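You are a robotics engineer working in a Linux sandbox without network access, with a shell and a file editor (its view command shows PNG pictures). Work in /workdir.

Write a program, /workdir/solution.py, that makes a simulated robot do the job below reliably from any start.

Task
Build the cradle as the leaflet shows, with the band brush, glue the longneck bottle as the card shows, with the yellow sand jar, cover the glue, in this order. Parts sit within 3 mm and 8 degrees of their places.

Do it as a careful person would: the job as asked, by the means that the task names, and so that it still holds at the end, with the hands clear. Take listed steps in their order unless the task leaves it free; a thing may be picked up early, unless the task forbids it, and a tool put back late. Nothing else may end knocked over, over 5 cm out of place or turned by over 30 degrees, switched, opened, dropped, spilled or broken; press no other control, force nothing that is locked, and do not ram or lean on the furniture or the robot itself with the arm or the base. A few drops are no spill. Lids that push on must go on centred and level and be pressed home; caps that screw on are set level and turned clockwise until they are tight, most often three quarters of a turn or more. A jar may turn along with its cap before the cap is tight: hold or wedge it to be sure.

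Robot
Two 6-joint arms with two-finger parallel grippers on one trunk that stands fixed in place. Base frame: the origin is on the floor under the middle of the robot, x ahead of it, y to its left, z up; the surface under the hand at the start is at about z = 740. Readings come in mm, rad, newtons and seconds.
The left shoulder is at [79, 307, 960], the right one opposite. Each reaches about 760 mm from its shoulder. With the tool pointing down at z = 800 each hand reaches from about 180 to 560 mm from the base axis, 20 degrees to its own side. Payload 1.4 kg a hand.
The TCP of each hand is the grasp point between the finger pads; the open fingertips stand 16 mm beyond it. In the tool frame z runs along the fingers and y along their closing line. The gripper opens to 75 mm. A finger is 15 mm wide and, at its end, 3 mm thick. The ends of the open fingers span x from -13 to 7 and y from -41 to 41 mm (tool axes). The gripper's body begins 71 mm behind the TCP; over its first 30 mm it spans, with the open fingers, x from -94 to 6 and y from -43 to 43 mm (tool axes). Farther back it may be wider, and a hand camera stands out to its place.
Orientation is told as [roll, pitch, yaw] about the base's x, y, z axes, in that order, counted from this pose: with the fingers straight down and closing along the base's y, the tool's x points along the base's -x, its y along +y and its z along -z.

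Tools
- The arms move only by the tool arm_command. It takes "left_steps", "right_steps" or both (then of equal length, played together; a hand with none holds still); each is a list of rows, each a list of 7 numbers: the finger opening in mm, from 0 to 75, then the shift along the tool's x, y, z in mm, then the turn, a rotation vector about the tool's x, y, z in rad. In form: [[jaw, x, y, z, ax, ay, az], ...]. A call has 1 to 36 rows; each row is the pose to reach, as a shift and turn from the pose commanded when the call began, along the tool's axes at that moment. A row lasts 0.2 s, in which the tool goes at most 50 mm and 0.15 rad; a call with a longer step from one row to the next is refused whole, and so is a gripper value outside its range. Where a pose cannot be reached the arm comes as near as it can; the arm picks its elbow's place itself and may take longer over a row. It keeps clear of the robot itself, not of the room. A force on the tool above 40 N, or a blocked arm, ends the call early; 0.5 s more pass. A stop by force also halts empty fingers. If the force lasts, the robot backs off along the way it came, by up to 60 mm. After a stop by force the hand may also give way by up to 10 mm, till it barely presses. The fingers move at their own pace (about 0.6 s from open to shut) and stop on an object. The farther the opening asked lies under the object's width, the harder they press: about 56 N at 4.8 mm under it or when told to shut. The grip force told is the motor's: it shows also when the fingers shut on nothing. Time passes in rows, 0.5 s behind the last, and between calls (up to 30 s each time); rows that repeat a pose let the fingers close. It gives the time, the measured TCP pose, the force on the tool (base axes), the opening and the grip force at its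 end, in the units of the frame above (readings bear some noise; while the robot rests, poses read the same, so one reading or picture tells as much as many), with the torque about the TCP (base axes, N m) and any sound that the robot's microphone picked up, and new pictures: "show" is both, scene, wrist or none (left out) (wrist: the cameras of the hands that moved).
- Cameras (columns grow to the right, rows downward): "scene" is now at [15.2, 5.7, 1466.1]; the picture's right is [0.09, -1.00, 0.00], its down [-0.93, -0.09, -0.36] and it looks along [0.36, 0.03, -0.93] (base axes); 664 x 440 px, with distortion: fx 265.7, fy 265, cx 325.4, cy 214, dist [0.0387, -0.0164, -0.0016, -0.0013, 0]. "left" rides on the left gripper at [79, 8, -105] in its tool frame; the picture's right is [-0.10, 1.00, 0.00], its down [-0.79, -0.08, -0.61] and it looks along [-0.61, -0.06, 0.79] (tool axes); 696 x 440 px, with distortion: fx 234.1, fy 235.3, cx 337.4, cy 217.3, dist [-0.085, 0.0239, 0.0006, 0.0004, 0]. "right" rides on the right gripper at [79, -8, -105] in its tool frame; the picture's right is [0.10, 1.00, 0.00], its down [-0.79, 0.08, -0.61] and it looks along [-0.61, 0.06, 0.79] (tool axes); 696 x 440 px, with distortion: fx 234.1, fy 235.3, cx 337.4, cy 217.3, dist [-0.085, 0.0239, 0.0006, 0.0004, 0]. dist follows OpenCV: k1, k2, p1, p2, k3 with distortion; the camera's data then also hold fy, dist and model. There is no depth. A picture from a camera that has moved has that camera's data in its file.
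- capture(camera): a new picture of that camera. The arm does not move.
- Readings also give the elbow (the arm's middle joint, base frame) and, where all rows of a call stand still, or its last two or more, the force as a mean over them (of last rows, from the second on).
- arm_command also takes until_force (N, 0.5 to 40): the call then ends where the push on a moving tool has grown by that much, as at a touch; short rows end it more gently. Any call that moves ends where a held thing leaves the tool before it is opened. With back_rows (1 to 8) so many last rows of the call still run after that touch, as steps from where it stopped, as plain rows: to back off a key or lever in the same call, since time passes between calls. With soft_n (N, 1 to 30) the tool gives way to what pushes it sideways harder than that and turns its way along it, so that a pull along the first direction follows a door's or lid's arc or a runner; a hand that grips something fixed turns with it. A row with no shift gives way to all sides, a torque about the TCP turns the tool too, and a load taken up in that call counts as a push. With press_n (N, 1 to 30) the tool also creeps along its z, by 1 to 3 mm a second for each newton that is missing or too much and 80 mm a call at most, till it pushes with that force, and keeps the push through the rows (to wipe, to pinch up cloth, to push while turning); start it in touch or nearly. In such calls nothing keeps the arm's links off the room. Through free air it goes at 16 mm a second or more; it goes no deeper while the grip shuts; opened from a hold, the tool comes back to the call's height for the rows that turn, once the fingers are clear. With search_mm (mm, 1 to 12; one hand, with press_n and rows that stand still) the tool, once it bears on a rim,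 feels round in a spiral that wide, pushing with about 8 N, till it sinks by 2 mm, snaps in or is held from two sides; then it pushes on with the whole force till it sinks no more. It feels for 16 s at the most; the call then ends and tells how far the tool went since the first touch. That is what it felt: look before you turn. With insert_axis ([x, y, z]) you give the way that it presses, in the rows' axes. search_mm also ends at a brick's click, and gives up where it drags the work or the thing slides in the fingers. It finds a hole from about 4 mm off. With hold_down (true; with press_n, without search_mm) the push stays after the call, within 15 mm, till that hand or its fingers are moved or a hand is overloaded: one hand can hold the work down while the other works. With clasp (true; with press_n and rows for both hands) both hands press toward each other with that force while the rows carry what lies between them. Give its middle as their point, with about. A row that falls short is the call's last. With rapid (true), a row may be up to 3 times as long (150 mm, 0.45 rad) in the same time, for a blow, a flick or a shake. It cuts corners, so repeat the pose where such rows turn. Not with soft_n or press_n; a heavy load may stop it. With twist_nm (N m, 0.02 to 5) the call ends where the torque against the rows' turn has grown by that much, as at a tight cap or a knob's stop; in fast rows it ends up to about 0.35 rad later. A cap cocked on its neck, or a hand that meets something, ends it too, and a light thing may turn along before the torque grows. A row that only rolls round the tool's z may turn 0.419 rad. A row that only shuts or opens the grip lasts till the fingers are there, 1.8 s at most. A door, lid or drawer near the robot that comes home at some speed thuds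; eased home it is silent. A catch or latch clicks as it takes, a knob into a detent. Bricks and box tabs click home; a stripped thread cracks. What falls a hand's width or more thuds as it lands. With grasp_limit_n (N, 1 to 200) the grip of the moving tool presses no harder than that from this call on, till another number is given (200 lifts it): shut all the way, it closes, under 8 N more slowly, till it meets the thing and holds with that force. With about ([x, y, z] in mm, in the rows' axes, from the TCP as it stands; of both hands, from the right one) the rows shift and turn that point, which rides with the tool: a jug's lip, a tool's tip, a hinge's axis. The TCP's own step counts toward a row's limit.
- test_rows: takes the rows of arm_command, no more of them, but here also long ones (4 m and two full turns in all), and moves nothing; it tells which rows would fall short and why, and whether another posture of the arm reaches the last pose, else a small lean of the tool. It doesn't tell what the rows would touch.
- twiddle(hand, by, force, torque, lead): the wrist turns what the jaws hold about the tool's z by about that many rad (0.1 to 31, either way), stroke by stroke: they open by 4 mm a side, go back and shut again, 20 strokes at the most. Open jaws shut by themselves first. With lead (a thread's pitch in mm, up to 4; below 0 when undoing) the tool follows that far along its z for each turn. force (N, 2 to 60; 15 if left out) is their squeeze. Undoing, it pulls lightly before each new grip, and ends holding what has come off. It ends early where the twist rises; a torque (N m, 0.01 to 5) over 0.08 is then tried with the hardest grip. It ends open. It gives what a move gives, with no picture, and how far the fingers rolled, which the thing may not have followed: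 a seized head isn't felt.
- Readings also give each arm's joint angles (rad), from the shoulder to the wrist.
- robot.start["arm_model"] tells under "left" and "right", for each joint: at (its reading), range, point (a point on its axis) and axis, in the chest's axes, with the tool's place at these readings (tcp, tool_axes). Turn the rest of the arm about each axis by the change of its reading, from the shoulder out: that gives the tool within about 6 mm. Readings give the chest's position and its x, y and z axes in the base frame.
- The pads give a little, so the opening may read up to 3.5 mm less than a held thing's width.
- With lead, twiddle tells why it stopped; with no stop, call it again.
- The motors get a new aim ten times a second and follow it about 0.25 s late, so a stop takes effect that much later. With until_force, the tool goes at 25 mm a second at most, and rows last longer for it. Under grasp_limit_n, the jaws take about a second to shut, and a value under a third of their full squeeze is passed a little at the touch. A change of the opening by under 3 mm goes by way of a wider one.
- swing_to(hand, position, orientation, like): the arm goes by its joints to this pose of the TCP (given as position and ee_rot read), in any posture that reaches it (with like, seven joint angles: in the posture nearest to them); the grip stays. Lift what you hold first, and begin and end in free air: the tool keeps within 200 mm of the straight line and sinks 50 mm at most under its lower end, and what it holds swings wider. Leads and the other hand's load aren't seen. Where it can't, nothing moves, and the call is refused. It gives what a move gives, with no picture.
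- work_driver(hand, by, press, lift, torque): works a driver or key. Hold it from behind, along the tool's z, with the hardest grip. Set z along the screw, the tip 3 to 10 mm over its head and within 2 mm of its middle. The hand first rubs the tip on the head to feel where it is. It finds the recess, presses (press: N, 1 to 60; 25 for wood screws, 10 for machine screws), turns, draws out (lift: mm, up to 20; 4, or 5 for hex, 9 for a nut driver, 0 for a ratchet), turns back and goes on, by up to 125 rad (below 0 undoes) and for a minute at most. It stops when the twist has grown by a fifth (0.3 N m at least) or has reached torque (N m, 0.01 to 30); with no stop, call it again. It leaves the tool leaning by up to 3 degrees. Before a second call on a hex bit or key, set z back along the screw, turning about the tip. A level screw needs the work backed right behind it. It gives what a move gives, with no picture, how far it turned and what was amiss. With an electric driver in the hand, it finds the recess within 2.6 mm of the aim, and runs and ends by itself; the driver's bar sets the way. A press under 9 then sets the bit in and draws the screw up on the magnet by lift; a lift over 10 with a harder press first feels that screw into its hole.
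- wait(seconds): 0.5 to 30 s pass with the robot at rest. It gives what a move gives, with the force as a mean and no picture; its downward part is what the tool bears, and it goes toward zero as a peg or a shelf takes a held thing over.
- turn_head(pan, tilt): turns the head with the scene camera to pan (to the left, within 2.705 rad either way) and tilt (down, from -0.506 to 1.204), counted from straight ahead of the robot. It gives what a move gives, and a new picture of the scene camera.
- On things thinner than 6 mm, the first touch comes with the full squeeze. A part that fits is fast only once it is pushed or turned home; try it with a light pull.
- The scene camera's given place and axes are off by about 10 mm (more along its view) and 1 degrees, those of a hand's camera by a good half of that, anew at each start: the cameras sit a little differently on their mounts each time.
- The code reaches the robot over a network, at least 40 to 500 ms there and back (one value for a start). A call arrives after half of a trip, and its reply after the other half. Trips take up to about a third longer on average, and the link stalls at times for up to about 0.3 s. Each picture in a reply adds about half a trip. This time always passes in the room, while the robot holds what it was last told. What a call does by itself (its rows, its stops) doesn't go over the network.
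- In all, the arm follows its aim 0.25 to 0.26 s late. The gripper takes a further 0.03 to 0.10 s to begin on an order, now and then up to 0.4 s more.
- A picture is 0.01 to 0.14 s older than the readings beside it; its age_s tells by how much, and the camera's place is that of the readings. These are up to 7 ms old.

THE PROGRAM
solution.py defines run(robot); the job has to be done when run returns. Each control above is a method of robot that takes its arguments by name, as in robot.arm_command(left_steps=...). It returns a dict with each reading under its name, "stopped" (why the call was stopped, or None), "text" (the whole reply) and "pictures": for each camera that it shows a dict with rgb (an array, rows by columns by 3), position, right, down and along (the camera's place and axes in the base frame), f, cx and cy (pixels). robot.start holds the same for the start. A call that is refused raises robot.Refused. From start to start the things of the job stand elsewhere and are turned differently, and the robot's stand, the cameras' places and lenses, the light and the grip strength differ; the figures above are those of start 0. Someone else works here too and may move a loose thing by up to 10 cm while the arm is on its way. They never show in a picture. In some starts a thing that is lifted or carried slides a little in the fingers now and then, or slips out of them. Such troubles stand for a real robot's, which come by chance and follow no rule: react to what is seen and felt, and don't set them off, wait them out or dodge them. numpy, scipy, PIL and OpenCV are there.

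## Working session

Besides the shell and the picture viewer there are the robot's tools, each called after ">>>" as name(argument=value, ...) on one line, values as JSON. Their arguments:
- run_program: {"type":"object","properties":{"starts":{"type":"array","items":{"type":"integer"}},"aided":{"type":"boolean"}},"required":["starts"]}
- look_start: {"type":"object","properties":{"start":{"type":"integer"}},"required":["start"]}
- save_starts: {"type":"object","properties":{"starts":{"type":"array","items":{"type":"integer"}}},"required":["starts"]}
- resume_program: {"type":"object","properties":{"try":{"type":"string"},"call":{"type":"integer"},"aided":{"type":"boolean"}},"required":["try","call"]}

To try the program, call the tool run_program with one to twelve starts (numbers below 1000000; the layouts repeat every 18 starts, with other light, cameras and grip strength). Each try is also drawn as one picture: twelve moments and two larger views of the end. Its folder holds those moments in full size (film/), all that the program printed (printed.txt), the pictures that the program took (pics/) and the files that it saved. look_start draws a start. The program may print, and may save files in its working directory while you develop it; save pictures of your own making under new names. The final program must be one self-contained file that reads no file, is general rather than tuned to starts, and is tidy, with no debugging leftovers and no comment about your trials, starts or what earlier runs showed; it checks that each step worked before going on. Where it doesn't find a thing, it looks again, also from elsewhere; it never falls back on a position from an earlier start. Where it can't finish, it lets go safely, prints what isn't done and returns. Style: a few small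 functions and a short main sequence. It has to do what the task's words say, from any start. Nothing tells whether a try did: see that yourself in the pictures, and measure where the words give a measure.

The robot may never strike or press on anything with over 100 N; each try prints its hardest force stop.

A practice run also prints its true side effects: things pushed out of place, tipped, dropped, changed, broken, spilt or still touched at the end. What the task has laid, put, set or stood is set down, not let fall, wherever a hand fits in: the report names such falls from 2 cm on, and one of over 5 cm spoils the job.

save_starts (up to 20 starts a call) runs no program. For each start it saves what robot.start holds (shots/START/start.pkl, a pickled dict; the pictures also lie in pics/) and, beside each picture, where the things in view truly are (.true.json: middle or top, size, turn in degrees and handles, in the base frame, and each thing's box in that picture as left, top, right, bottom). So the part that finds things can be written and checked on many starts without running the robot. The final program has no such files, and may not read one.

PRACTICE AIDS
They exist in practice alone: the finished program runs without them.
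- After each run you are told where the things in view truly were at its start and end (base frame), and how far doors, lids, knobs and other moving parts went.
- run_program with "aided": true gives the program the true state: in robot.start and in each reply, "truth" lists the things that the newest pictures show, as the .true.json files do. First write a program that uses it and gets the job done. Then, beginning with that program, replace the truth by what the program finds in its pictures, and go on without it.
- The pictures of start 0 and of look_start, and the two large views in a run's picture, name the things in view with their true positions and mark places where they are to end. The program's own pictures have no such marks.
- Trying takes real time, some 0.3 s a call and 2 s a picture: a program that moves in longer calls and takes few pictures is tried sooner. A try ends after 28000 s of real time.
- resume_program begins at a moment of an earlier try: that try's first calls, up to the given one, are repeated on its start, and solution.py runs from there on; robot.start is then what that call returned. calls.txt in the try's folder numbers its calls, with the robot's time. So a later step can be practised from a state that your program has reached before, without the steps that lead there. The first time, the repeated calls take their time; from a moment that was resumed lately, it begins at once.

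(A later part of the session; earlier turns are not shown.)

```bash
cd /workdir && cat src/c_vision.py src/d_arm.py
```

```text
# ---------------------------------------------------------------- what is known of the room

def spread(xy, z, tilt, yaw):
    """Standard deviations of a pose, from mm and degrees."""
    return np.array([xy, xy, z, tilt * DEG, tilt * DEG, yaw * DEG])


class Room:
    """All frames, with the covariance of their errors."""

    def __init__(self):
        self.frames = []
        self.covariance = np.zeros((0, 0))

    def join(self, frame):
        self.frames.append(frame)
        self.covariance = np.pad(self.covariance, (0, 6))
        return slice(len(self.covariance) - 6, len(self.covariance))

    def triangles(self, but=()):
        return np.concatenate([apply(frame.pose, frame.solid.triangles)
                               for frame in self.frames if frame.local is not None and frame not in but])

    def state(self):
        return [frame.local for frame in self.frames], self.covariance.copy()

    def restore(self, state, change=None):
        """Returns to a state, corrected by a change of all errors."""
        self.covariance = state[1].copy()
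        for frame, local in zip(self.frames, state[0]):
            frame.local = local
            if change is not None and local is not None:
                frame.correct(change[frame.rows])


class Frame:
    """A thing or a camera, placed on its parent (on the floor without one)."""

    def __init__(self, room, name, solid=Solid(), parent=None, local=None):
        self.room, self.name, self.solid, self.parent, self.local = room, name, solid, parent, local
        self.rows = room.join(self)

    @property
    def pose(self):
        return self.parent.pose @ self.local if self.parent else self.local

    @property
    def place(self):
        return self.pose[:3, 3]

    def correct(self, change):
        self.local = self.local @ from_step(change)

    def own_twists(self):
        pose = self.pose
        axes = pose[:3, :3]
        return np.block([[axes, np.cross(pose[:3, 3], axes.T).T], [np.zeros((3, 3)), axes]])

    def twists(self):
        """How each error in the room moves this frame."""
        twists = self.parent.twists() if self.parent else np.zeros((6, len(self.room.covariance)))
        twists[:, self.rows] += self.own_twists()
        return twists

    def doubt(self, deviations, about=None):
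        """Allows for an unseen move, along the frame's own axes or those of another."""
        moves = (inv(self.own_twists()) @ about.own_twists() if about else np.eye(6)) * deviations
        self.room.covariance[self.rows, self.rows] += moves @ moves.T

    def fade(self, keep, deviations):
        """Keeps only a share of what was known of a small passing error."""
        self.local = from_step(keep * to_step(self.local))
        self.room.covariance[self.rows] *= keep
        self.room.covariance[:, self.rows] *= keep
        self.doubt(deviations * np.sqrt(1 - keep ** 2))

    def assume(self, parent, local, deviations, about=None):
        """Forgets what was known of this frame."""
        self.parent, self.local = parent, local
        self.room.covariance[self.rows] = self.room.covariance[:, self.rows] = 0
        self.doubt(deviations, about)

    def attach(self, parent):
        """From now on the frame moves with another parent."""
        mix = np.eye(len(self.room.covariance))
        mix[self.rows] = inv(self.own_twists()) @ (self.twists() - (parent.twists() if parent else 0))
        self.room.covariance = mix @ self.room.covariance @ mix.T
        self.parent, self.local = parent, inv(parent.pose) @ self.pose if parent else self.pose


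# ---------------------------------------------------------------- pictures

def sample(image, spots):
    spots = np.float32(spots)
    return cv2.remap(image, spots[..., 0], spots[..., 1], cv2.INTER_LINEAR, borderMode=cv2.BORDER_REPLICATE)


def hidden(points, triangles):
    """Which points lie behind the triangles, all in a camera's axes."""
    a, b, c = triangles.transpose(1, 0, 2)
    normals = np.cross(b - a, c - a)
    offsets = (normals * a).sum(1)
    front = offsets < -1e-6
    rays = np.float32(points - 1.5 * unit(points))
    behind = rays @ np.float32(normals[front].T) < offsets[front]
    for start, end in ((a, b), (b, c), (c, a)):
        behind &= rays @ np.float32(np.cross(start[front], end[front]).T) <= 0
    return behind.any(1)


class Picture:
    """A picture, to which the solids of things are fitted."""

    def __init__(self, camera, data):
        self.camera, self.room, self.rgb = camera, camera.room, data["rgb"]
        self.focus = np.array([data["f"], data.get("fy", data["f"])])
        self.centre = np.array([data["cx"], data["cy"]])
        self.lens = np.array(data.get("dist", np.zeros(5)), float)
        self.size = np.array(self.rgb.shape[1::-1])
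        tone = cv2.GaussianBlur(np.float32(self.rgb), (0, 0), 0.7)
        level = cv2.GaussianBlur(tone.mean(2), (0, 0), 5)[..., None] + 40
        self.slopes = [cv2.Sobel(tone, -1, dx, 1 - dx, scale=1 / 8) / level for dx in (1, 0)]
        self.maps = {}

    def project(self, points):
        """Pixels of points in the camera's axes."""
        depth = np.maximum(points[..., 2], 0.4 * norm(points, axis=-1))
        x, y = points[..., 0] / depth, points[..., 1] / depth
        k1, k2, p1, p2, _ = self.lens
        r2 = x * x + y * y
        gain = 1 + k1 * r2 + k2 * r2 * r2 + 2 * (p1 * y + p2 * x)
        return np.stack([x * gain + p2 * r2, y * gain + p1 * r2], -1) * self.focus + self.centre

    def pixels(self, points):
        return self.project(apply(inv(self.camera.pose), points))

    def shows(self, pixels):
        return ((pixels > 3) & (pixels < self.size - 4)).all(-1)

    def outline(self, thing, triangles, count=220):
        """Points on the visible edges of a thing and the edges' directions, in its own axes."""
        seen = inv(self.camera.pose) @ thing.pose
        edges = thing.solid.edges
        facing = (edges[:, 2:] * unit(inv(seen)[:3, 3] - edges[:, :2].mean(1))[:, None]).sum(2)
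        edges = edges[(facing.max(1) > 0) & ((facing.min(1) <= 0) | thing.solid.sharp & (facing.min(1) > 0.15))]
        lengths = norm(np.diff(self.project(apply(seen, edges[:, :2])), axis=1)[:, 0], axis=1) + 1e-9
        marks = np.arange(0.5, lengths.sum(), max(2.0, lengths.sum() / count))
        which = np.searchsorted(lengths.cumsum(), marks)
        along = edges[which, 1] - edges[which, 0]
        points = edges[which, 1] - along * ((lengths.cumsum()[which] - marks) / lengths[which])[:, None]
        keep = self.shows(self.project(apply(seen, points)))
        keep[keep] = ~hidden(apply(seen, points[keep]), triangles)
        return points[keep], unit(along[keep])

    def outlines(self, things):
        triangles = apply(inv(self.camera.pose), self.room.triangles())
        return [(thing, *self.outline(thing, triangles, 600 // len(things) + 60)) for thing in things]

    def linearise(self, outlines):
        """The outlines' pixels and normals, and how each error in the room moves the pixels."""
        parts, own = [], self.camera.twists()
        for thing, points, directions in outlines:
            pose = thing.pose
            points = apply(pose, points)
            pixels = self.pixels(points)
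            slope = (self.pixels(points[:, None] + 0.01 * np.eye(3)) - pixels[:, None]).transpose(0, 2, 1) * 100
            tangents = unit(np.einsum("nij,nj->ni", slope, directions @ pose[:3, :3].T))
            moves = np.concatenate([slope, np.cross(points[:, None], slope)], 2) @ (thing.twists() - own)
            parts.append((pixels, tangents[:, ::-1] * [1, -1], moves))
        return [np.concatenate(part) for part in zip(*parts)]

    def edge_score(self, pixels, normals, blur):
        """How near the pixels lie to edges with these normals, as a mean over the last axis of points."""
        if not self.maps:
            gx, gy = self.slopes
            xx, xy, yy = (np.einsum("ijk,ijk->ij", a, b) for a, b in ((gx, gx), (gx, gy), (gy, gy)))
            power = xx + yy + 0.02 ** 2
            self.maps[0] = [np.maximum(((xx - yy) * np.cos(a) + 2 * xy * np.sin(a)) / power - 0.5, 0) * 2
                            for a in np.float32(np.arange(8) * np.pi / 4)]
        if blur not in self.maps:
            wide = np.ones((int(blur) // 2 * 2 + 1,) * 2)
            self.maps[blur] = np.array([cv2.GaussianBlur(cv2.dilate(cv2.blur(m, (3, 3)), wide), (0, 0), 0.6 * blur)
                                        for m in self.maps[0]])
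        way = np.int32(np.round(np.arctan2(normals[..., 1], normals[..., 0]) * 8 / np.pi)) % 8
        spots = np.int32(np.clip(pixels + 0.5, 0, self.size - 1))
        return self.maps[blur][way, spots[..., 1], spots[..., 0]].mean(-1)

    def search(self, outlines):
        """The likely change of the errors that lays the outlines best on edges, by annealed sampling."""
        pixels, normals, moves = (part[::len(part) // 150 + 1] for part in self.linearise(outlines))
        values, vectors = np.linalg.eigh(self.room.covariance)
        root = vectors * np.sqrt(np.maximum(values, 0))
        modes, sizes, mix = np.linalg.svd(moves.reshape(-1, len(root)) @ root, full_matrices=False)
        reach = sizes / np.sqrt(len(pixels))
        n = int((reach > 0.7).sum())
        if n == 0:
            return np.zeros(len(root))
        modes, tries = np.float32(modes[:, :n] * sizes[:n]).T, RANDOM.normal(size=(3000, n)) * 1.2
        for blur in [b for b in (8, 8, 4, 4, 4, 2, 2, 2, 1, 1) if b <= max(2, reach[0])]:
            spots = np.float32(pixels) + (np.float32(tries) @ modes).reshape(len(tries), -1, 2)
            scores = self.edge_score(spots, normals, blur) - 0.003 * (tries ** 2).sum(1)
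            best = tries[np.argsort(-scores)[:30]]
            jitter = RANDOM.normal(size=(720, n)) * np.minimum(0.5, 0.6 * blur / reach[:n]) * RANDOM.random((720, 1))
            tries = np.r_[best, np.repeat(best, 24, 0) + jitter]
        return root @ mix[:n].T @ tries[0]

    def nearest_edges(self, pixels, normals, reach):
        """How far along each normal the most likely edge lies, and how clear it is (0 to 1)."""
        steps = np.arange(-2 * reach - 1, 2 * reach + 1.1, 0.5)
        gx, gy = (sample(s, pixels[:, None] + steps[:, None] * normals[:, None]) for s in self.slopes)
        nx, ny = normals.T[:, :, None, None]
        across, along = norm(gx * nx + gy * ny, axis=2), norm(gx * ny - gy * nx, axis=2)
        low, mid, high = across[:, :-2], across[:, 1:-1], across[:, 2:]
        clear = mid ** 2 / (mid ** 2 + 0.025 ** 2) * ((mid >= low) & (mid > high) & (mid > 1.8 * along[:, 1:-1]))
        pick = np.arange(len(pixels)), np.argmax(clear * np.exp(-0.5 * (steps[1:-1] / reach) ** 2), 1)
        peak = np.maximum(across - 0.6 * mid[pick][:, None], 0) * (abs(steps - steps[1:-1][pick[1], None]) < 1.1)
        return (peak @ steps) / (peak.sum(1) + 1e-9), clear[pick]

    def fit(self, *things, need=0.35):
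        """Corrects the room so that the things' edges meet the picture's, if the needed share of them does.

        Returns that share, or 0 with nothing changed.
        """
        before, outlines = self.room.state(), self.outlines(things)
        if sum(len(points) for _, points, _ in outlines) < 15:
            return 0.0
        change, covariance = self.search(outlines), before[1]
        for round_, reach in enumerate((3, 2, 1.5, 1.5, 1, 1)):
            self.room.restore(before, change)
            outlines = self.outlines(things) if round_ in (0, 3) else outlines
            pixels, normals, moves = self.linearise(outlines)
            if len(pixels) < 15:
                self.room.restore(before)
                return 0.0
            gaps, clear = self.nearest_edges(pixels, normals, reach)
            rows = np.einsum("ni,nij->nj", normals, moves)
            weighted = rows.T * clear / (1 + (gaps / (0.6 * reach)) ** 2) ** 2 / EDGE_NOISE ** 2
            after = covariance @ inv(np.eye(len(change)) + weighted @ rows @ covariance)
            change = after @ (weighted @ (gaps + rows @ change))
        share = np.mean((clear > 0.3) & (abs(gaps) < 1))
        self.last = pixels, gaps, clear, share  # DEBUG
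        if share < need:
            self.room.restore(before)
            return 0.0
        self.room.restore((before[0], (after + after.T) / 2), change)
        return share


EDGE_NOISE = 1.0
# ---------------------------------------------------------------- the arms

LINKS = [shift(*link) for link in ((0, 0, 60), (20, 0, 0), (0, 0, 264), (245, 0, 60), (0, 0, -74), (0, 0, 0))]
AXES = (2, 1, 1, 1, 0, 2)
DOWN = ry(180)
UP = np.array([0, 0, 1.0])
WRIST = np.arange(6) > 2
FLANGE = shift(-44, 0, -166.3) @ DOWN
LOWEST = np.array([-2.5, -1.536, -1.15, -3.107, -1.536, -2.059])
HIGHEST = np.array([2.5, 2.059, 1.483, -0.035, 1.536, 2.059])
BACKLASH = np.array([4.7, 1.3, 1.3, 1.3, 1.3, 1.3]) / 1000
FRICTION = np.array([(4.3, 21, 12, 14, 15, 13), (4, 28, 20, 14, 15, 13)]) / 1000
STIFFNESS = np.array([80, 80, 80, 10, 10, 10]) * 1000.0
CAMERA_MOUNTS = {"left": (79, 8, -105, -0.497, -0.5475, 1.602), "right": (79, -8, -105, -0.5335, -0.4837, 1.4157)}
PASSING_ERROR = spread(0.9, 0.8, 0.15, 0.15)


def chain(angles):
    """The poses of the six joints and of the tool, from the arm's foot."""
    poses = [np.eye(4)]
    for link, axis, angle in zip(LINKS, AXES, angles):
        poses.append(poses[-1] @ link @ turn(axis, angle))
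    return np.array(poses[1:] + [poses[-1] @ FLANGE])


def unchain(pose):
    """The joint angles that give the tool this pose, or None if it is too far."""
    wrist = inv(LINKS[0]) @ pose @ inv(FLANGE)
    swing = np.arctan2(wrist[1, 3], wrist[0, 3])
    wrist = turn(2, -swing) @ wrist
    pitch = np.arctan2(wrist[0, 2], wrist[2, 2])
    x, z = wrist[0, 3] - 20 + 74 * np.sin(pitch), wrist[2, 3] + 74 * np.cos(pitch)
    upper, fore = 264, np.hypot(245, 60)
    cosine = (x * x + z * z - upper ** 2 - fore ** 2) / (2 * upper * fore)
    if abs(cosine) > 1:
        return None
    bend = np.arccos(cosine)
    shoulder, elbow = np.arctan2(x, z) - np.arctan2(fore * np.sin(bend), upper + fore * cosine), bend - np.arctan2(245, 60)
    return np.array([swing, shoulder, elbow, pitch - shoulder - elbow,
                     -np.arcsin(np.clip(wrist[1, 2], -1, 1)), np.arctan2(wrist[1, 0], wrist[1, 1])])


def rows_needed(way):
    """How many rows each step between these joint angles takes at full speed."""
    poses = np.array([chain(angles)[-1] for angles in way])
    turns = np.arccos(np.clip(((poses[1:, :3, :3] * poses[:-1, :3, :3]).sum((1, 2)) - 1) / 2, -1, 1))
    return np.max([norm(np.diff(poses[:, :3, 3], axis=0), axis=1) / 48, turns / 0.145,
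                   abs(np.diff(way, axis=0)).max(1) / 0.25], 0) + 1e-9


def resample(way, marks, wanted):
    return np.array([np.interp(wanted, marks, joint) for joint in np.transpose(way)]).T


def paced(way, pace):
    """The way's joint angles row by row, easing in and out."""
    marks = np.r_[0, rows_needed(way).cumsum()]
    row = np.arange(int(marks[-1] / pace + min(3.0, 1 + 3 * marks[-1] / pace)))
    steps = np.minimum(1, np.minimum(0.5 * (row + 1), 0.33 * (row[::-1] + 1)))
    return resample(way, marks, marks[-1] * steps.cumsum() / steps.sum())


class Joints(Frame):
    """The end of an arm; its `local` holds the errors of the joints' readings."""

    readings = np.zeros(6)

    @property
    def pose(self):
        return self.parent.pose @ chain(self.readings + self.local)[-1]

    def correct(self, change):
        self.local = self.local + change

    def own_twists(self, angles=None):
        poses = self.parent.pose @ chain(self.readings + self.local if angles is None else angles)
        axes = poses[range(6), :3, AXES]
        return np.c_[np.cross(poses[:6, :3, 3], axes), axes].T


class Arm:
    """Moves to true poses: it allows for the errors of the readings, for backlash, friction and load."""

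    def __init__(self, robot, room, name, side):
        self.robot, self.name, self.side = robot, name, side
        self.foot, self.joints = Frame(room, "foot"), Joints(room, "joints")
        self.tool, self.camera = Frame(room, "gripper"), Frame(room, "camera")
        self.foot.assume(None, shift(60, 300 * side, 900) @ turn(1, -0.018), (10, 3, 4, 0.004, 0.007, 0.002))
        self.joints.assume(self.foot, np.array([0, 0, 0.01, 0, 0, 0]), (0.008, 0.008, 0.01, 0.05, 0.03, 0.04))
        self.tool.assume(self.joints, np.eye(4), PASSING_ERROR)
        self.camera.assume(self.tool, from_step(CAMERA_MOUNTS[name]), spread(3, 7, 0.5, 0.5))
        self.friction, self.held, self.sweep = FRICTION.copy(), None, []
        self.note(robot.start, None)
        self.aim, self.jaw = self.motors, self.opening

    @property
    def angles(self):
        return self.joints.readings + self.joints.local

    def note(self, reply, rests):
        """Takes in the readings; `rests` are the joints' readings where each last turned back."""
        q, side = reply[self.name + "_joint angles"], self.side
        self.motors = np.array([-side * q[0], q[1], q[3] - np.pi / 2, q[4] - np.pi / 2, side * (q[5] - np.pi / 2), side * q[6]])
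        readings = self.motors if rests is None else np.clip(rests, self.motors - BACKLASH, self.motors + BACKLASH)
        self.tool.fade(np.exp(-0.08 - norm(readings - self.joints.readings) / 0.3), PASSING_ERROR)
        self.joints.readings, self.reply = readings, reply
        self.opening = reply[self.name + "_gripper_width"]
        self.tool.solid = gripper(self.opening)

    def solve(self, pose, margin=0.04):
        """The true joint angles for a pose of the tool, or None if it is out of reach."""
        angles = unchain(inv(self.foot.pose) @ pose @ inv(self.tool.local))
        return angles if angles is not None and self.leeway(angles) > margin else None

    def leeway(self, angles):
        motors = angles - self.joints.local
        return min((motors - LOWEST).min(), (HIGHEST - motors).min())

    def give(self, angles, push):
        """How far the joints yield to the held thing's weight and to a push (a point of the tool and a force)."""
        loads = [push] if push else []
        if self.held:
            loads.append((apply(self.held.local, self.held.middle), (0, 0, self.held.weight)))
        twists, pose = self.joints.own_twists(angles), self.foot.pose @ chain(angles)[-1]
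        return sum((np.r_[force, np.cross(apply(pose, point), force)] for point, force in loads), np.zeros(6)) @ twists / STIFFNESS

    def steps(self, way, push=None):
        """The rows that lead the joints along a way of true angles."""
        at, self.rests, self.sense, aims = self.joints.readings, self.joints.readings, np.zeros(6), [self.aim]
        for angles, ahead in zip(way, np.r_[way[1:], way[-1:]]):
            wanted = angles - self.joints.local + 0.6 * (ahead - angles) * WRIST
            moves = abs(wanted - at) > (0.001, 0.0015, 0.0015, 0.0005, 0.0005, 0.002)
            sense = np.where(moves, np.sign(wanted - at), self.sense)
            self.rests, self.sense, at = np.where(sense != self.sense, at, self.rests), sense, np.where(moves, wanted, at)
            friction = np.where(sense > 0, *self.friction)
            friction[1] += 6.5e-5 * (norm(chain(angles)[4, :2, 3]) - 400)
            self.wanted = at + sense * BACKLASH
            aims.append(self.wanted + sense * friction + self.give(angles, push))
        marks = np.r_[0, np.ceil(rows_needed(aims)).cumsum()]
        return np.clip(resample(aims, marks, np.arange(marks[-1]) + 1), LOWEST + 0.005, HIGHEST - 0.005)

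    def rows(self, aims):
        origin, self.aim = inv(chain(self.aim)[-1]), aims[-1]
        return [[float(self.jaw), *to_step(origin @ chain(aim)[-1]).tolist()] for aim in aims]

    def send(self, aims, beside=None, **options):
        """Plays the motors' aims, and beside them those for the other arm."""
        plans = {self: aims} if beside is None else {self: aims, self.other: beside}
        rows = np.arange(max(map(len, plans.values())))
        for part in np.split(rows, rows[36::36]):
            reply = self.robot.arm_command(**{arm.name + "_steps": arm.rows(np.take(plan, part, 0, mode="clip"))
                                              for arm, plan in plans.items()}, **options)
            for arm in plans:
                arm.note(reply, arm.rests)
            if reply["stopped"] or "out of reach" in reply["text"]:
                for arm in plans:
                    arm.regain()
                break
        for arm in plans:
            arm.rests = arm.joints.readings
        return reply

    def regain(self):
        """After a call that ended by itself, aims the motors at where they stand."""
        self.aim = np.clip(self.motors, LOWEST + 0.005, HIGHEST - 0.005)
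        pose = shift(60, 300 * self.side, 900) @ chain(self.aim)[-1] @ DOWN
        self.note(self.robot.swing_to(hand=self.name, position=pose[:3, 3].tolist(),
                                      orientation=Rotation.from_matrix(pose[:3, :3]).as_euler("xyz").tolist()), self.rests)

    def follow(self, way, pace=0.8):
        """Moves through free air, and learns the friction from how far the joints fall short."""
        reply = self.send(self.steps(paced([self.angles, *way], pace)))
        if reply["stopped"]:
            raise Trouble(f"the {self.name} arm stopped: {reply['stopped']}")
        short = np.clip(self.sense * (self.wanted - self.motors), -0.005, 0.005)
        self.friction = np.clip(self.friction + 0.2 * short * [self.sense > 0, self.sense < 0], 0.5 * FRICTION, 1.5 * FRICTION)

    def straight(self, start, goal):
        step = to_step(inv(start) @ goal)
        shares = np.linspace(0, 1, int(norm(step[:3]) / 10 + norm(step[3:]) / 0.08) + 2)[1:]
        way = [self.solve(start @ from_step(step * share), 0.01) for share in shares]
        if any(angles is None for angles in way):
            raise Trouble(f"a place is out of the {self.name} arm's reach")
        return way

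    def slide(self, *goals, pace=0.25):
        """Moves the tool in straight lines."""
        poses = [self.tool.pose, *goals]
        self.follow(sum((self.straight(a, b) for a, b in zip(poses, goals)), []), pace)

    def slopes(self, point):
        """How each joint moves a point of the tool and turns the tool."""
        twists = self.joints.own_twists()
        return np.r_[twists[:3] + np.cross(twists[3:].T, apply(self.tool.pose, point)).T, twists[3:]]

    def trim(self, goal, point=(0, 0, 0), loose=UP, within=0.6):
        """Brings a point of the tool close to its place (less so along `loose`), with the wrist alone where that will do."""
        weight = np.diag([1.0, 1, 1, 12, 12, 45]) - 0.75 * np.pad(np.outer(loose, loose), (0, 3))
        for _ in range(3):
            pose, slopes = self.tool.pose, weight @ self.slopes(point) * WRIST
            miss = weight @ np.r_[apply(goal, point) - apply(pose, point), to_step(goal @ inv(pose))[3:]]
            change = np.linalg.pinv(slopes) @ miss
            if norm(miss - slopes @ change) > 1.3 * within:
                self.slide(goal)
            elif norm(slopes @ change) > within:
                self.follow([self.angles + change])
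            else:
                return

    def press(self, goal, point, force, shake=None, pace=0.06):
        """Moves into touch and pushes with a force; then the wrist may shake the point to and fro."""
        way = paced([self.angles, *self.straight(self.tool.pose, goal)], pace)
        if shake is not None:
            phase = np.linspace(0, 5 * np.pi, 16)
            moves = np.c_[np.outer(np.sin(phase), shake[:2]), 0.015 * np.sin(0.8 * phase)] * np.linspace(0.3, 1, 16)[:, None]
            way = np.r_[way, way[-1] + moves @ np.linalg.pinv(self.slopes(point)[[0, 1, 5]] * WRIST).T]
        reply = self.send(self.steps(way, (point, force)))
        self.tool.doubt(spread(1.5, 1, 0.3, 0.3))
        return reply

    def rest(self, rows=1, **options):
        self.rests = self.joints.readings
        return self.send([self.aim] * rows, **options)

    def grip(self, opening, **options):
        self.jaw = opening
        self.rest(**options)

    def look(self):
        return Picture(self.camera, self.rest(show="wrist")["pictures"][self.name])
```

```bash
cd /workdir && cat src/e_plan.py src/f_bench.py src/g_handle.py
```

```text
# ---------------------------------------------------------------- keeping clear

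HAND_BALLS = np.array([(x, y, -80, 20) for x in (-76, -44, -12) for y in (-24, 0, 24)]
                      + [(-44, 0, -120, 38), (-44, 0, -166, 42), (82, 0, -112, 22), (40, 0, -125, 16)], float)
FINGER_CUTS = resample(FINGER, FINGER[:, 0], (-55, -40, -26, -12, -5, 1.5, 8, 15.4))
EYE = np.array([79, 0, -105.0])
PARKED = {"left": shift(230, 390, 975) @ DOWN, "right": shift(230, -470, 975) @ DOWN}


def up(height, pose):
    return shift(z=height) @ pose


def balls_at(pose, balls):
    return np.c_[apply(pose, balls[:, :3]), balls[:, 3]]


def hand_balls(opening):
    rings = np.concatenate([finger_rings(FINGER_CUTS, opening, side) for side in (1, -1)])
    points = np.r_[rings[:, 1:].reshape(-1, 3), rings[:, 2:].mean(1)]
    heels = [(x, side * (opening / 2 + 17), -55, 8) for x in (-90, -68, -46, -24) for side in (1, -1)]
    return np.r_[HAND_BALLS, heels, np.pad(points, ((0, 0), (0, 1)))]


def finger_boxes(opening):
    return np.concatenate([block(back, front, -opening / 2 - outer, opening / 2 + outer, z, z_next).boxes
                           for (z, back, front, _, outer), z_next in zip(FINGER_CUTS, FINGER_CUTS[1:, 0])])


def link_balls(poses):
    elbow, wrist = poses[2:4, :3, 3]
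    return np.c_[wrist + np.linspace(0, 1, 5)[:, None] * (elbow - wrist), np.full(5, 48)]


class Space:
    """What an arm has to keep clear of: the things on the table, the fixtures, and the other arm all along its sweep."""

    def __init__(self, arm, ignore=(), opening=None, elbow_room=10):
        self.arm, other = arm, arm.other
        things = [frame for frame in arm.tool.room.frames
                  if isinstance(frame, Thing) and frame.local is not None and frame not in (arm.held, *ignore)]
        postures = [other.foot.pose @ chain(angles) for angles in (other.angles, *other.sweep)]
        bodies = [(thing.solid.boxes, inv(thing.pose)) for thing in things]
        bodies += [(finger_boxes(other.opening), inv(poses[-1])) for poses in postures]
        boxes = np.concatenate([boxes for boxes, _ in bodies])
        views = np.array([shift(*-box[0]) @ view for boxes, view in bodies for box in boxes])
        self.turns, self.shifts = views[:, :3, :3].transpose(0, 2, 1), views[:, None, :3, 3]
        self.halves, self.round = boxes[:, 1:2], boxes[:, 2:]
        self.others = np.concatenate([*map(link_balls, postures), *(balls_at(poses[-1], HAND_BALLS) for poses in postures)])
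        self.balls = hand_balls(arm.opening if opening is None else opening)
        if arm.held and arm.held not in ignore:
            self.balls = np.r_[self.balls, np.pad(apply(arm.held.local, arm.held.solid.points), ((0, 0), (0, 1)))]
        self.margins = np.full((5 + len(self.balls), len(self.others)), elbow_room)
        self.margins[:5] = self.margins[:, :5 * len(postures)] = 60

    def distances(self, points):
        offsets = abs(points @ self.turns + self.shifts)
        offsets = np.where(self.round, norm(offsets * self.round, axis=2, keepdims=True), offsets) - self.halves
        outside = np.sqrt((np.maximum(offsets, 0) ** 2 * (1 - self.round / 2)).sum(2))
        return (outside + np.minimum(offsets.max(2), 0)).min(0)

    def clearance(self, angles):
        poses = self.arm.foot.pose @ chain(angles)
        balls = np.r_[link_balls(poses), balls_at(poses[-1], self.balls)]
        apart = norm(balls[:, None, :3] - self.others[:, :3], axis=2) - self.others[:, 3] - self.margins
        return (np.minimum(self.distances(balls[:, :3]), apart.min(1)) - balls[:, 3]).min()

    def strain(self, *poses):
        """How awkward these poses of the tool are; infinite if one is out of reach or blocked."""
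        way = [self.arm.solve(pose) for pose in poses]
        if any(angles is None for angles in way):
            return np.inf
        clearance, leeway = min(map(self.clearance, way)), min(map(self.arm.leeway, way))
        return np.inf if clearance < 0 else 12 / (min(clearance, 20) + 1) + 0.3 / min(leeway, 0.7)

    def route(self, goal, allowed):
        """A clear way to these joint angles, raised as far as is needed."""
        start = self.arm.angles
        ends = self.clearance(start), self.clearance(goal)
        for attempt in range(150):
            shares = np.array([0, 1]) + RANDOM.uniform(0, 0.35, 2) * (1, -1)
            rises = np.outer(RANDOM.uniform(0.3, 1, 2), (0, -1, 0, 1, 0, 0)) * min(0.03 * attempt, 0.45)
            vias = start + np.outer(shares, goal - start) + rises + RANDOM.normal(size=(2, 6)) * min(0.004 * attempt, 0.3)
            corners = np.array([start, *vias, goal])
            marks = np.r_[0, (abs(np.diff(corners, axis=0)) * (450, 450, 350, 240, 170, 120)).max(1).cumsum()]
            along = np.linspace(0, marks[-1], int(marks[-1] / 15) + 2)
            needs = np.minimum(22, np.minimum(ends[0] + 0.2 * along, ends[1] + 0.2 * along[::-1])) - 3
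            way = resample(corners, marks, along)
            if all(self.arm.leeway(angles) > 0 and allowed(self.arm.foot.pose @ chain(angles)[-1])
                   and self.clearance(angles) > need for angles, need in zip(way[1:], needs[1:])):
                return way[1:]
        raise Trouble(f"no clear way for the {self.arm.name} arm")


def travel(arm, pose, pace=0.8, allowed=lambda pose: True):
    goal = arm.solve(pose, 0.01)
    if goal is None:
        raise Trouble(f"a place is out of the {arm.name} arm's reach")
    if abs(goal - arm.angles).max() > 0.01:
        arm.follow(Space(arm).route(goal, allowed), pace)


def park(arm):
    if norm(arm.tool.place - PARKED[arm.name][:3, 3]) > 25:
        travel(arm, PARKED[arm.name])


def cheapest(options, strain):
    """Of the options, each a cost and a choice, the least sum of cost and strain and its choice."""
    least, best = np.inf, None
    for cost, choice in sorted(options, key=lambda option: option[0]):
        if cost + 1 < least and (total := cost + strain(choice)) < least:
            least, best = total, choice
    return least, best


def easiest(options, strain, what):
    least, best = cheapest(options, strain)
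    if best is None:
        raise Trouble(f"found no way to {what}")
    print('  easiest', what, round(least, 2))  # DEBUG
    return best


def face(arm, thing, side=UP, distance=210):
    """Brings the hand's camera to where it sees the thing, as nearly as may be along the line `side`."""
    corners = apply(thing.pose, thing.solid.points)
    middle, triangles = (corners.min(0) + corners.max(0)) / 2, thing.room.triangles(but=(thing, arm.tool))
    space, options = Space(arm, opening=75, elbow_room=65), []
    for yaw, rise, far in itertools.product(range(0, 360, 20), (25, 40, 60, 80), (0, 50, 100, 160)):
        sight = shift(*middle) @ rz(yaw) @ ry(rise - 90) @ shift(z=distance + far)
        options.append((6 * (1 - abs(sight[:3, 2] @ side)) + far / 80 + RANDOM.random() / 2, sight @ ry(14) @ DOWN @ shift(*-EYE)))

    def strain(pose):
        cost, eye = space.strain(pose, up(-15, pose)), apply(pose, EYE)
        return cost + (cost < np.inf and 5 * hidden(corners - eye, triangles - eye).mean())

    pose = easiest(options, strain, f"see the {thing.name}")
    if not arm.held:
        arm.jaw = 75
    travel(arm, pose)

# ---------------------------------------------------------------- things and their grips

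Grip = collections.namedtuple("Grip", "cost pose width opening")
ALONG, ACROSS, ALL_ROUND = (0, 180), (90, -90), range(0, 360, 10)
EITHER_WAY = [np.eye(4), rz(180)]
ROLLED = [rx(roll) for roll in ALL_ROUND]


def grips(place, width, yaws, pitches=range(-40, 41, 10), rolls=(0,), backs=(0,), play=16, cost=0):
    """Grips down the z axis of a place: rolled about a round thing's axis, pitched about the closing line, drawn back."""
    return [Grip(cost + (pitch / 35) ** 2 + (back - backs[0]) / 2, place @ rx(roll) @ rz(yaw) @ ry(pitch) @ shift(z=back) @ DOWN,
                 width, min(75, width + play)) for roll, yaw, pitch, back in itertools.product(rolls, yaws, pitches, backs)]


def edge_grips(place, width, yaws, back):
    """Grips across a plate that lies on either face."""
    return [grip for side in (90, -90) for grip in grips(place @ ry(side), width, yaws, (-10, 0, 10), backs=(back, back + 2))]


class Thing(Frame):
    """A thing of the job.  It looks the same in all its `twins` poses; `spare` grips only serve to hand it over."""

    def __init__(self, room, name, solid, grips=(), spare=(), twins=EITHER_WAY, weight=0.2, middle=(0, 0, 0)):
        super().__init__(room, name, solid)
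        self.grips, self.spare, self.twins, self.weight, self.middle = grips, spare, twins, weight, middle

    def with_load(self):
        """The thing and all that it bears."""
        return [self] + [part for other in self.room.frames if other.parent is self for part in other.with_load()]


class Bench:
    """The robot and all things of the job."""

    def __init__(self, robot):
        self.robot, self.room = robot, Room()
        self.arms = self.left, self.right = Arm(robot, self.room, "left", 1), Arm(robot, self.room, "right", -1)
        self.left.other, self.right.other = self.right, self.left
        self.head = Frame(self.room, "head")
        thing, steep = functools.partial(Thing, self.room), range(-30, 31, 15)
        self.fixtures = thing("fixtures", (block(-200, 155, -430, 430, 0, 897) + block(0, 2000, -2000, 2000, 0, TABLE)).unmarked())
        self.fixtures.assume(None, np.eye(4), np.zeros(6))
        self.parts_tray, self.bottle_tray = thing("parts tray", tray(149.5)), thing("bottle tray", tray(80))
        self.bed = thing("bed", BED, grips(shift(-3.5, 0, 8), 30, ACROSS, range(-20, 21, 10), play=8), weight=4, middle=(-4, 0, -8))
        self.cheeks = [thing("cheek", CHEEK, grips(shift(z=31), 9, ACROSS),
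                             edge_grips(shift(0, 32, 21), 41.7, ACROSS, 12) + edge_grips(shift(0, -32, 21), 41.7, ACROSS, 12)) for _ in range(2)]
        self.rollers = [thing("roller", ROLLER, grips(shift(), 22, ALONG, steep, ALL_ROUND, (3, 7, 10)),
                              twins=[way @ roll for way in EITHER_WAY for roll in ROLLED], weight=0.4) for _ in range(2)]
        self.pan = thing("pan", PAN, [grip for way in EITHER_WAY for grip in grips(way @ shift(30.4, 0, 22), 1.5, ACROSS) + grips(way @ shift(0, 51.4, 22), 1.5, ALONG)],
                         grips(rx(180), 62, ACROSS), weight=0.4)
        self.guard = thing("guard", GUARD, grips(shift(z=72), 5, ACROSS), edge_grips(shift(z=30), 74.2, ALONG, 14))
        self.fork = thing("fork", FORK, grips(shift(z=42), 9, ACROSS), edge_grips(shift(z=20), 59.6, ALONG, 12))
        self.stop = thing("end stop", STOP, grips(shift(z=70), 10, ACROSS), edge_grips(shift(z=30), 47.4, ALONG, 12))
        self.bottle = thing("bottle", BOTTLE, grips(shift(90), 60, ALONG, steep, ALL_ROUND), twins=ROLLED, weight=2, middle=(95, 0, 0))
        by_hub = grips(shift(23.5), 23.6, [0], (-15, -30), ALL_ROUND, (6, 9)) + grips(shift(32), 23.6, [180], (10, 0, -15), ALL_ROUND, (6, 9))
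        by_knob = grips(shift(63, 27.2), 13.6, [0], (0, 15, 30), ALL_ROUND, (0, 10))
        self.crank = thing("crank", CRANK, by_hub + by_knob, by_hub + by_knob, ROLLED)
        self.brush = thing("brush", BRUSH, grips(shift(-6), 7.6, [0], [25], ALL_ROUND, (3, 14.5)), twins=ROLLED)
        self.glue_jar = thing("glue jar", GLUE_JAR)
        self.sand_jar = thing("sand jar", SAND_JAR, grips(shift(z=57), 45.6, ALL_ROUND, (-60, 42, 50)),
                              twins=[rz(yaw) for yaw in ALL_ROUND], weight=1.3, middle=(0, 0, 30))
        self.knob_grip, self.leads, self.glued, self.sanded = None, np.zeros((2, 3)), [], []

# ---------------------------------------------------------------- handling things

SLIDE = np.array([2.5, 0.3, 5, 1 * DEG, 3 * DEG, 1 * DEG])


def slant(pose):
    """The cost of a pose of the tool whose closing line is not level."""
    return 6 * pose[2, 1] ** 2 + 9 * (pose[2, 2] > -0.2)


def near_things(arm, thing):
    """The thing and those that rest on the same support within sight."""
    support = thing.parent if isinstance(thing.parent, Thing) else thing
    return [thing] + [other for other in thing.room.frames if other is not thing and support in (other, other.parent)
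                      and norm(other.place - arm.tool.place) < 260]


def refit(thing, pictures, doubt, about=None):
    """Fits a thing that has most likely stayed where it was, but may have moved by about `doubt`; tells if it was seen."""
    room = thing.room
    start = best = room.state()
    most = 0
    for moved, order in ((0, 1), (1, 1), (1, -1)):
        room.restore(start)
        thing.doubt(doubt * max(moved, 0.1), about)
        share = np.mean([picture.fit(*thing.with_load()) for picture in pictures[::order]]) - 0.06 * moved
        if share > most:
            most, best = share, room.state()
        if most > 0.75:
            break
    room.restore(best)
    return most > 0


def placing(arm, thing, seats, lift):
    """A function that tells for a grip the strain at the handiest of these seats."""
    space = functools.cache(lambda width: Space(arm, [thing], width + 10))

    def strain(grip):
        options = [(slant(pose), pose) for pose in seats @ grip.pose if slant(pose) < 3]
        return cheapest(options, lambda pose: space(grip.width).strain(up(7, pose), up(lift, pose)))[0]
    return strain


def gripping(arm, thing, grips, onward, lift):
    """The options of these grips and their strain, with the strain of what follows."""
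    space = functools.cache(lambda opening: Space(arm, [thing] * (thing.solid is BED), opening))
    pose, lying = thing.pose, thing is not arm.other.held

    def strain(grip):
        tool = pose @ grip.pose
        cost = space(grip.opening).strain(tool, tool @ shift(z=-50), up(lift, tool))
        return cost + (cost < np.inf and onward(grip))
    return [(grip.cost + cost, grip) for grip in grips if (cost := lying * slant(pose @ grip.pose)) < 3], strain


def grasp(arm, thing, grips, onward=lambda grip: 0, lift=0):
    """Shuts the fingers on a thing, looking at it on the way."""
    def choose():
        return easiest(*gripping(arm, thing, grips, onward, lift), f"grip the {thing.name}")

    grip, arm.jaw = choose(), 75
    views = [(-rise / 5, up(rise, thing.pose @ grip.pose @ shift(z=-50))) for rise in (0, 20, 40)]
    travel(arm, easiest(views, Space(arm, opening=75).strain, f"come near the {thing.name}"))
    picture = arm.look()
    picture.fit(*near_things(arm, thing))
    if not refit(thing, [picture], spread(4, 2, 2, 4)):
        raise Trouble(f"the {thing.name} is not where it was")
    grip = choose()
    arm.jaw = grip.opening
    travel(arm, thing.pose @ grip.pose @ shift(z=-45))
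    if not arm.look().fit(thing):
        raise Trouble(f"the {thing.name} is not where it was")
    arm.slide(thing.pose @ grip.pose @ shift(z=-35), thing.pose @ grip.pose, pace=0.15)
    arm.look().fit(thing)
    arm.trim(thing.pose @ grip.pose, loose=arm.tool.pose[:3, 2], within=0.9)
    arm.grip(0, grasp_limit_n=50)
    if abs(arm.opening - grip.width + 1) > 4:
        raise Trouble(f"missed the {thing.name}")


def take(arm, thing):
    thing.attach(arm.tool)
    thing.doubt(spread(1, 1, 1, 1.5), arm.tool)
    arm.held = thing


def pick(arm, thing, grips, onward, lift):
    grasp(arm, thing, grips, onward, lift)
    take(arm, thing)
    arm.slide(up(lift, arm.tool.pose))


def let_go(arm, back=45):
    """Stops pushing, opens the fingers and draws them back."""
    arm.follow([arm.angles])
    arm.held, arm.jaw = None, min(75, arm.opening + 13)
    arm.send(arm.steps([arm.angles] * 4))
    arm.slide(arm.tool.pose @ shift(z=-back), pace=0.3)


def release(arm, support):
    arm.held.attach(support)
    arm.held.doubt(spread(1.5, 3, 2, 1.5))
    let_go(arm)


def hand_over(giver, onward):
    """Passes the held thing to the other hand in the air."""
    thing, taker, readings, space = giver.held, giver.other, giver.joints.readings, Space(giver)
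    costs = {id(grip): onward(grip) for grip in thing.grips}
    useful = [grip._replace(cost=grip.cost + costs[id(grip)]) for grip in thing.grips if costs[id(grip)] < np.inf]

    def strain(pose):
        cost = space.strain(pose, pose @ shift(z=-60))
        if cost < np.inf:
            giver.joints.readings = giver.solve(pose) - giver.joints.local
            cost += cheapest(*gripping(taker, thing, useful, lambda grip: 0, 0))[0]
            giver.joints.readings = readings
        return cost

    offers = [(0, shift(410, 0, 980) @ rz(-giver.side * way) @ ry(-lean) @ rz(spin) @ DOWN)
              for way in (50, 90) for lean in (50, 80) for spin in range(-135, 136, 45)]
    travel(giver, easiest(offers, strain, f"hand the {thing.name} over"))
    thing.doubt(SLIDE / 2, giver.tool)
    grasp(taker, thing, useful)
    take(taker, thing)
    let_go(giver, 55)
    park(giver)


def fetch(thing, seats, *arms, lift=35):
    """Gets the thing into one of these hands, held so that it can go to one of the seats; returns that arm."""
    for arm in arms:
        if arm.held is thing:
            return arm
    onward = {arm: placing(arm, thing, np.array(seats), lift) for arm in arms}
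    plans = [(0, (arm, thing.grips, onward[arm])) for arm in arms] + [(15, (arm.other, thing.spare, lambda grip: 0)) for arm in arms]
    if arms[0].other.held is thing:
        arm, grips = arms[0].other, thing.spare
    else:
        arm, grips, then = easiest(plans, lambda plan: cheapest(*gripping(plan[0], thing, *plan[1:], lift))[0], f"pick the {thing.name} up")
        pick(arm, thing, grips, then, lift)
    if grips is thing.grips:
        return arm
    hand_over(arm, onward[arm.other])
    return arm.other


def measure(arm, support):
    """Finds where the held thing is against its support, from both hands' cameras."""
    pictures = [arm.look(), arm.other.look()]
    if not refit(support, pictures, spread(3, 0.1, 0.1, 1)):
        raise Trouble(f"the {support.name} is not where it was")
    if not refit(arm.held, pictures, SLIDE, arm.tool):
        raise Trouble(f"the {arm.held.name} is not seen in the hand")


def bring(arm, support, seats, hover):
    """Carries the held thing near the handiest of its seats, with the other hand watching; returns that seat."""
    thing, grip = arm.held, inv(arm.held.local)
    space, base = Space(arm, [thing], arm.opening + 10), support.pose
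    seat = easiest([(slant(base @ seat @ grip), seat) for seat in seats],
                   lambda seat: space.strain(base @ hover @ seat @ grip, up(7, base @ seat @ grip)), f"bring the {thing.name}")
    travel(arm, base @ hover @ seat @ grip)
    face(arm.other, thing, arm.tool.pose[:3, 1])
    return seat
```

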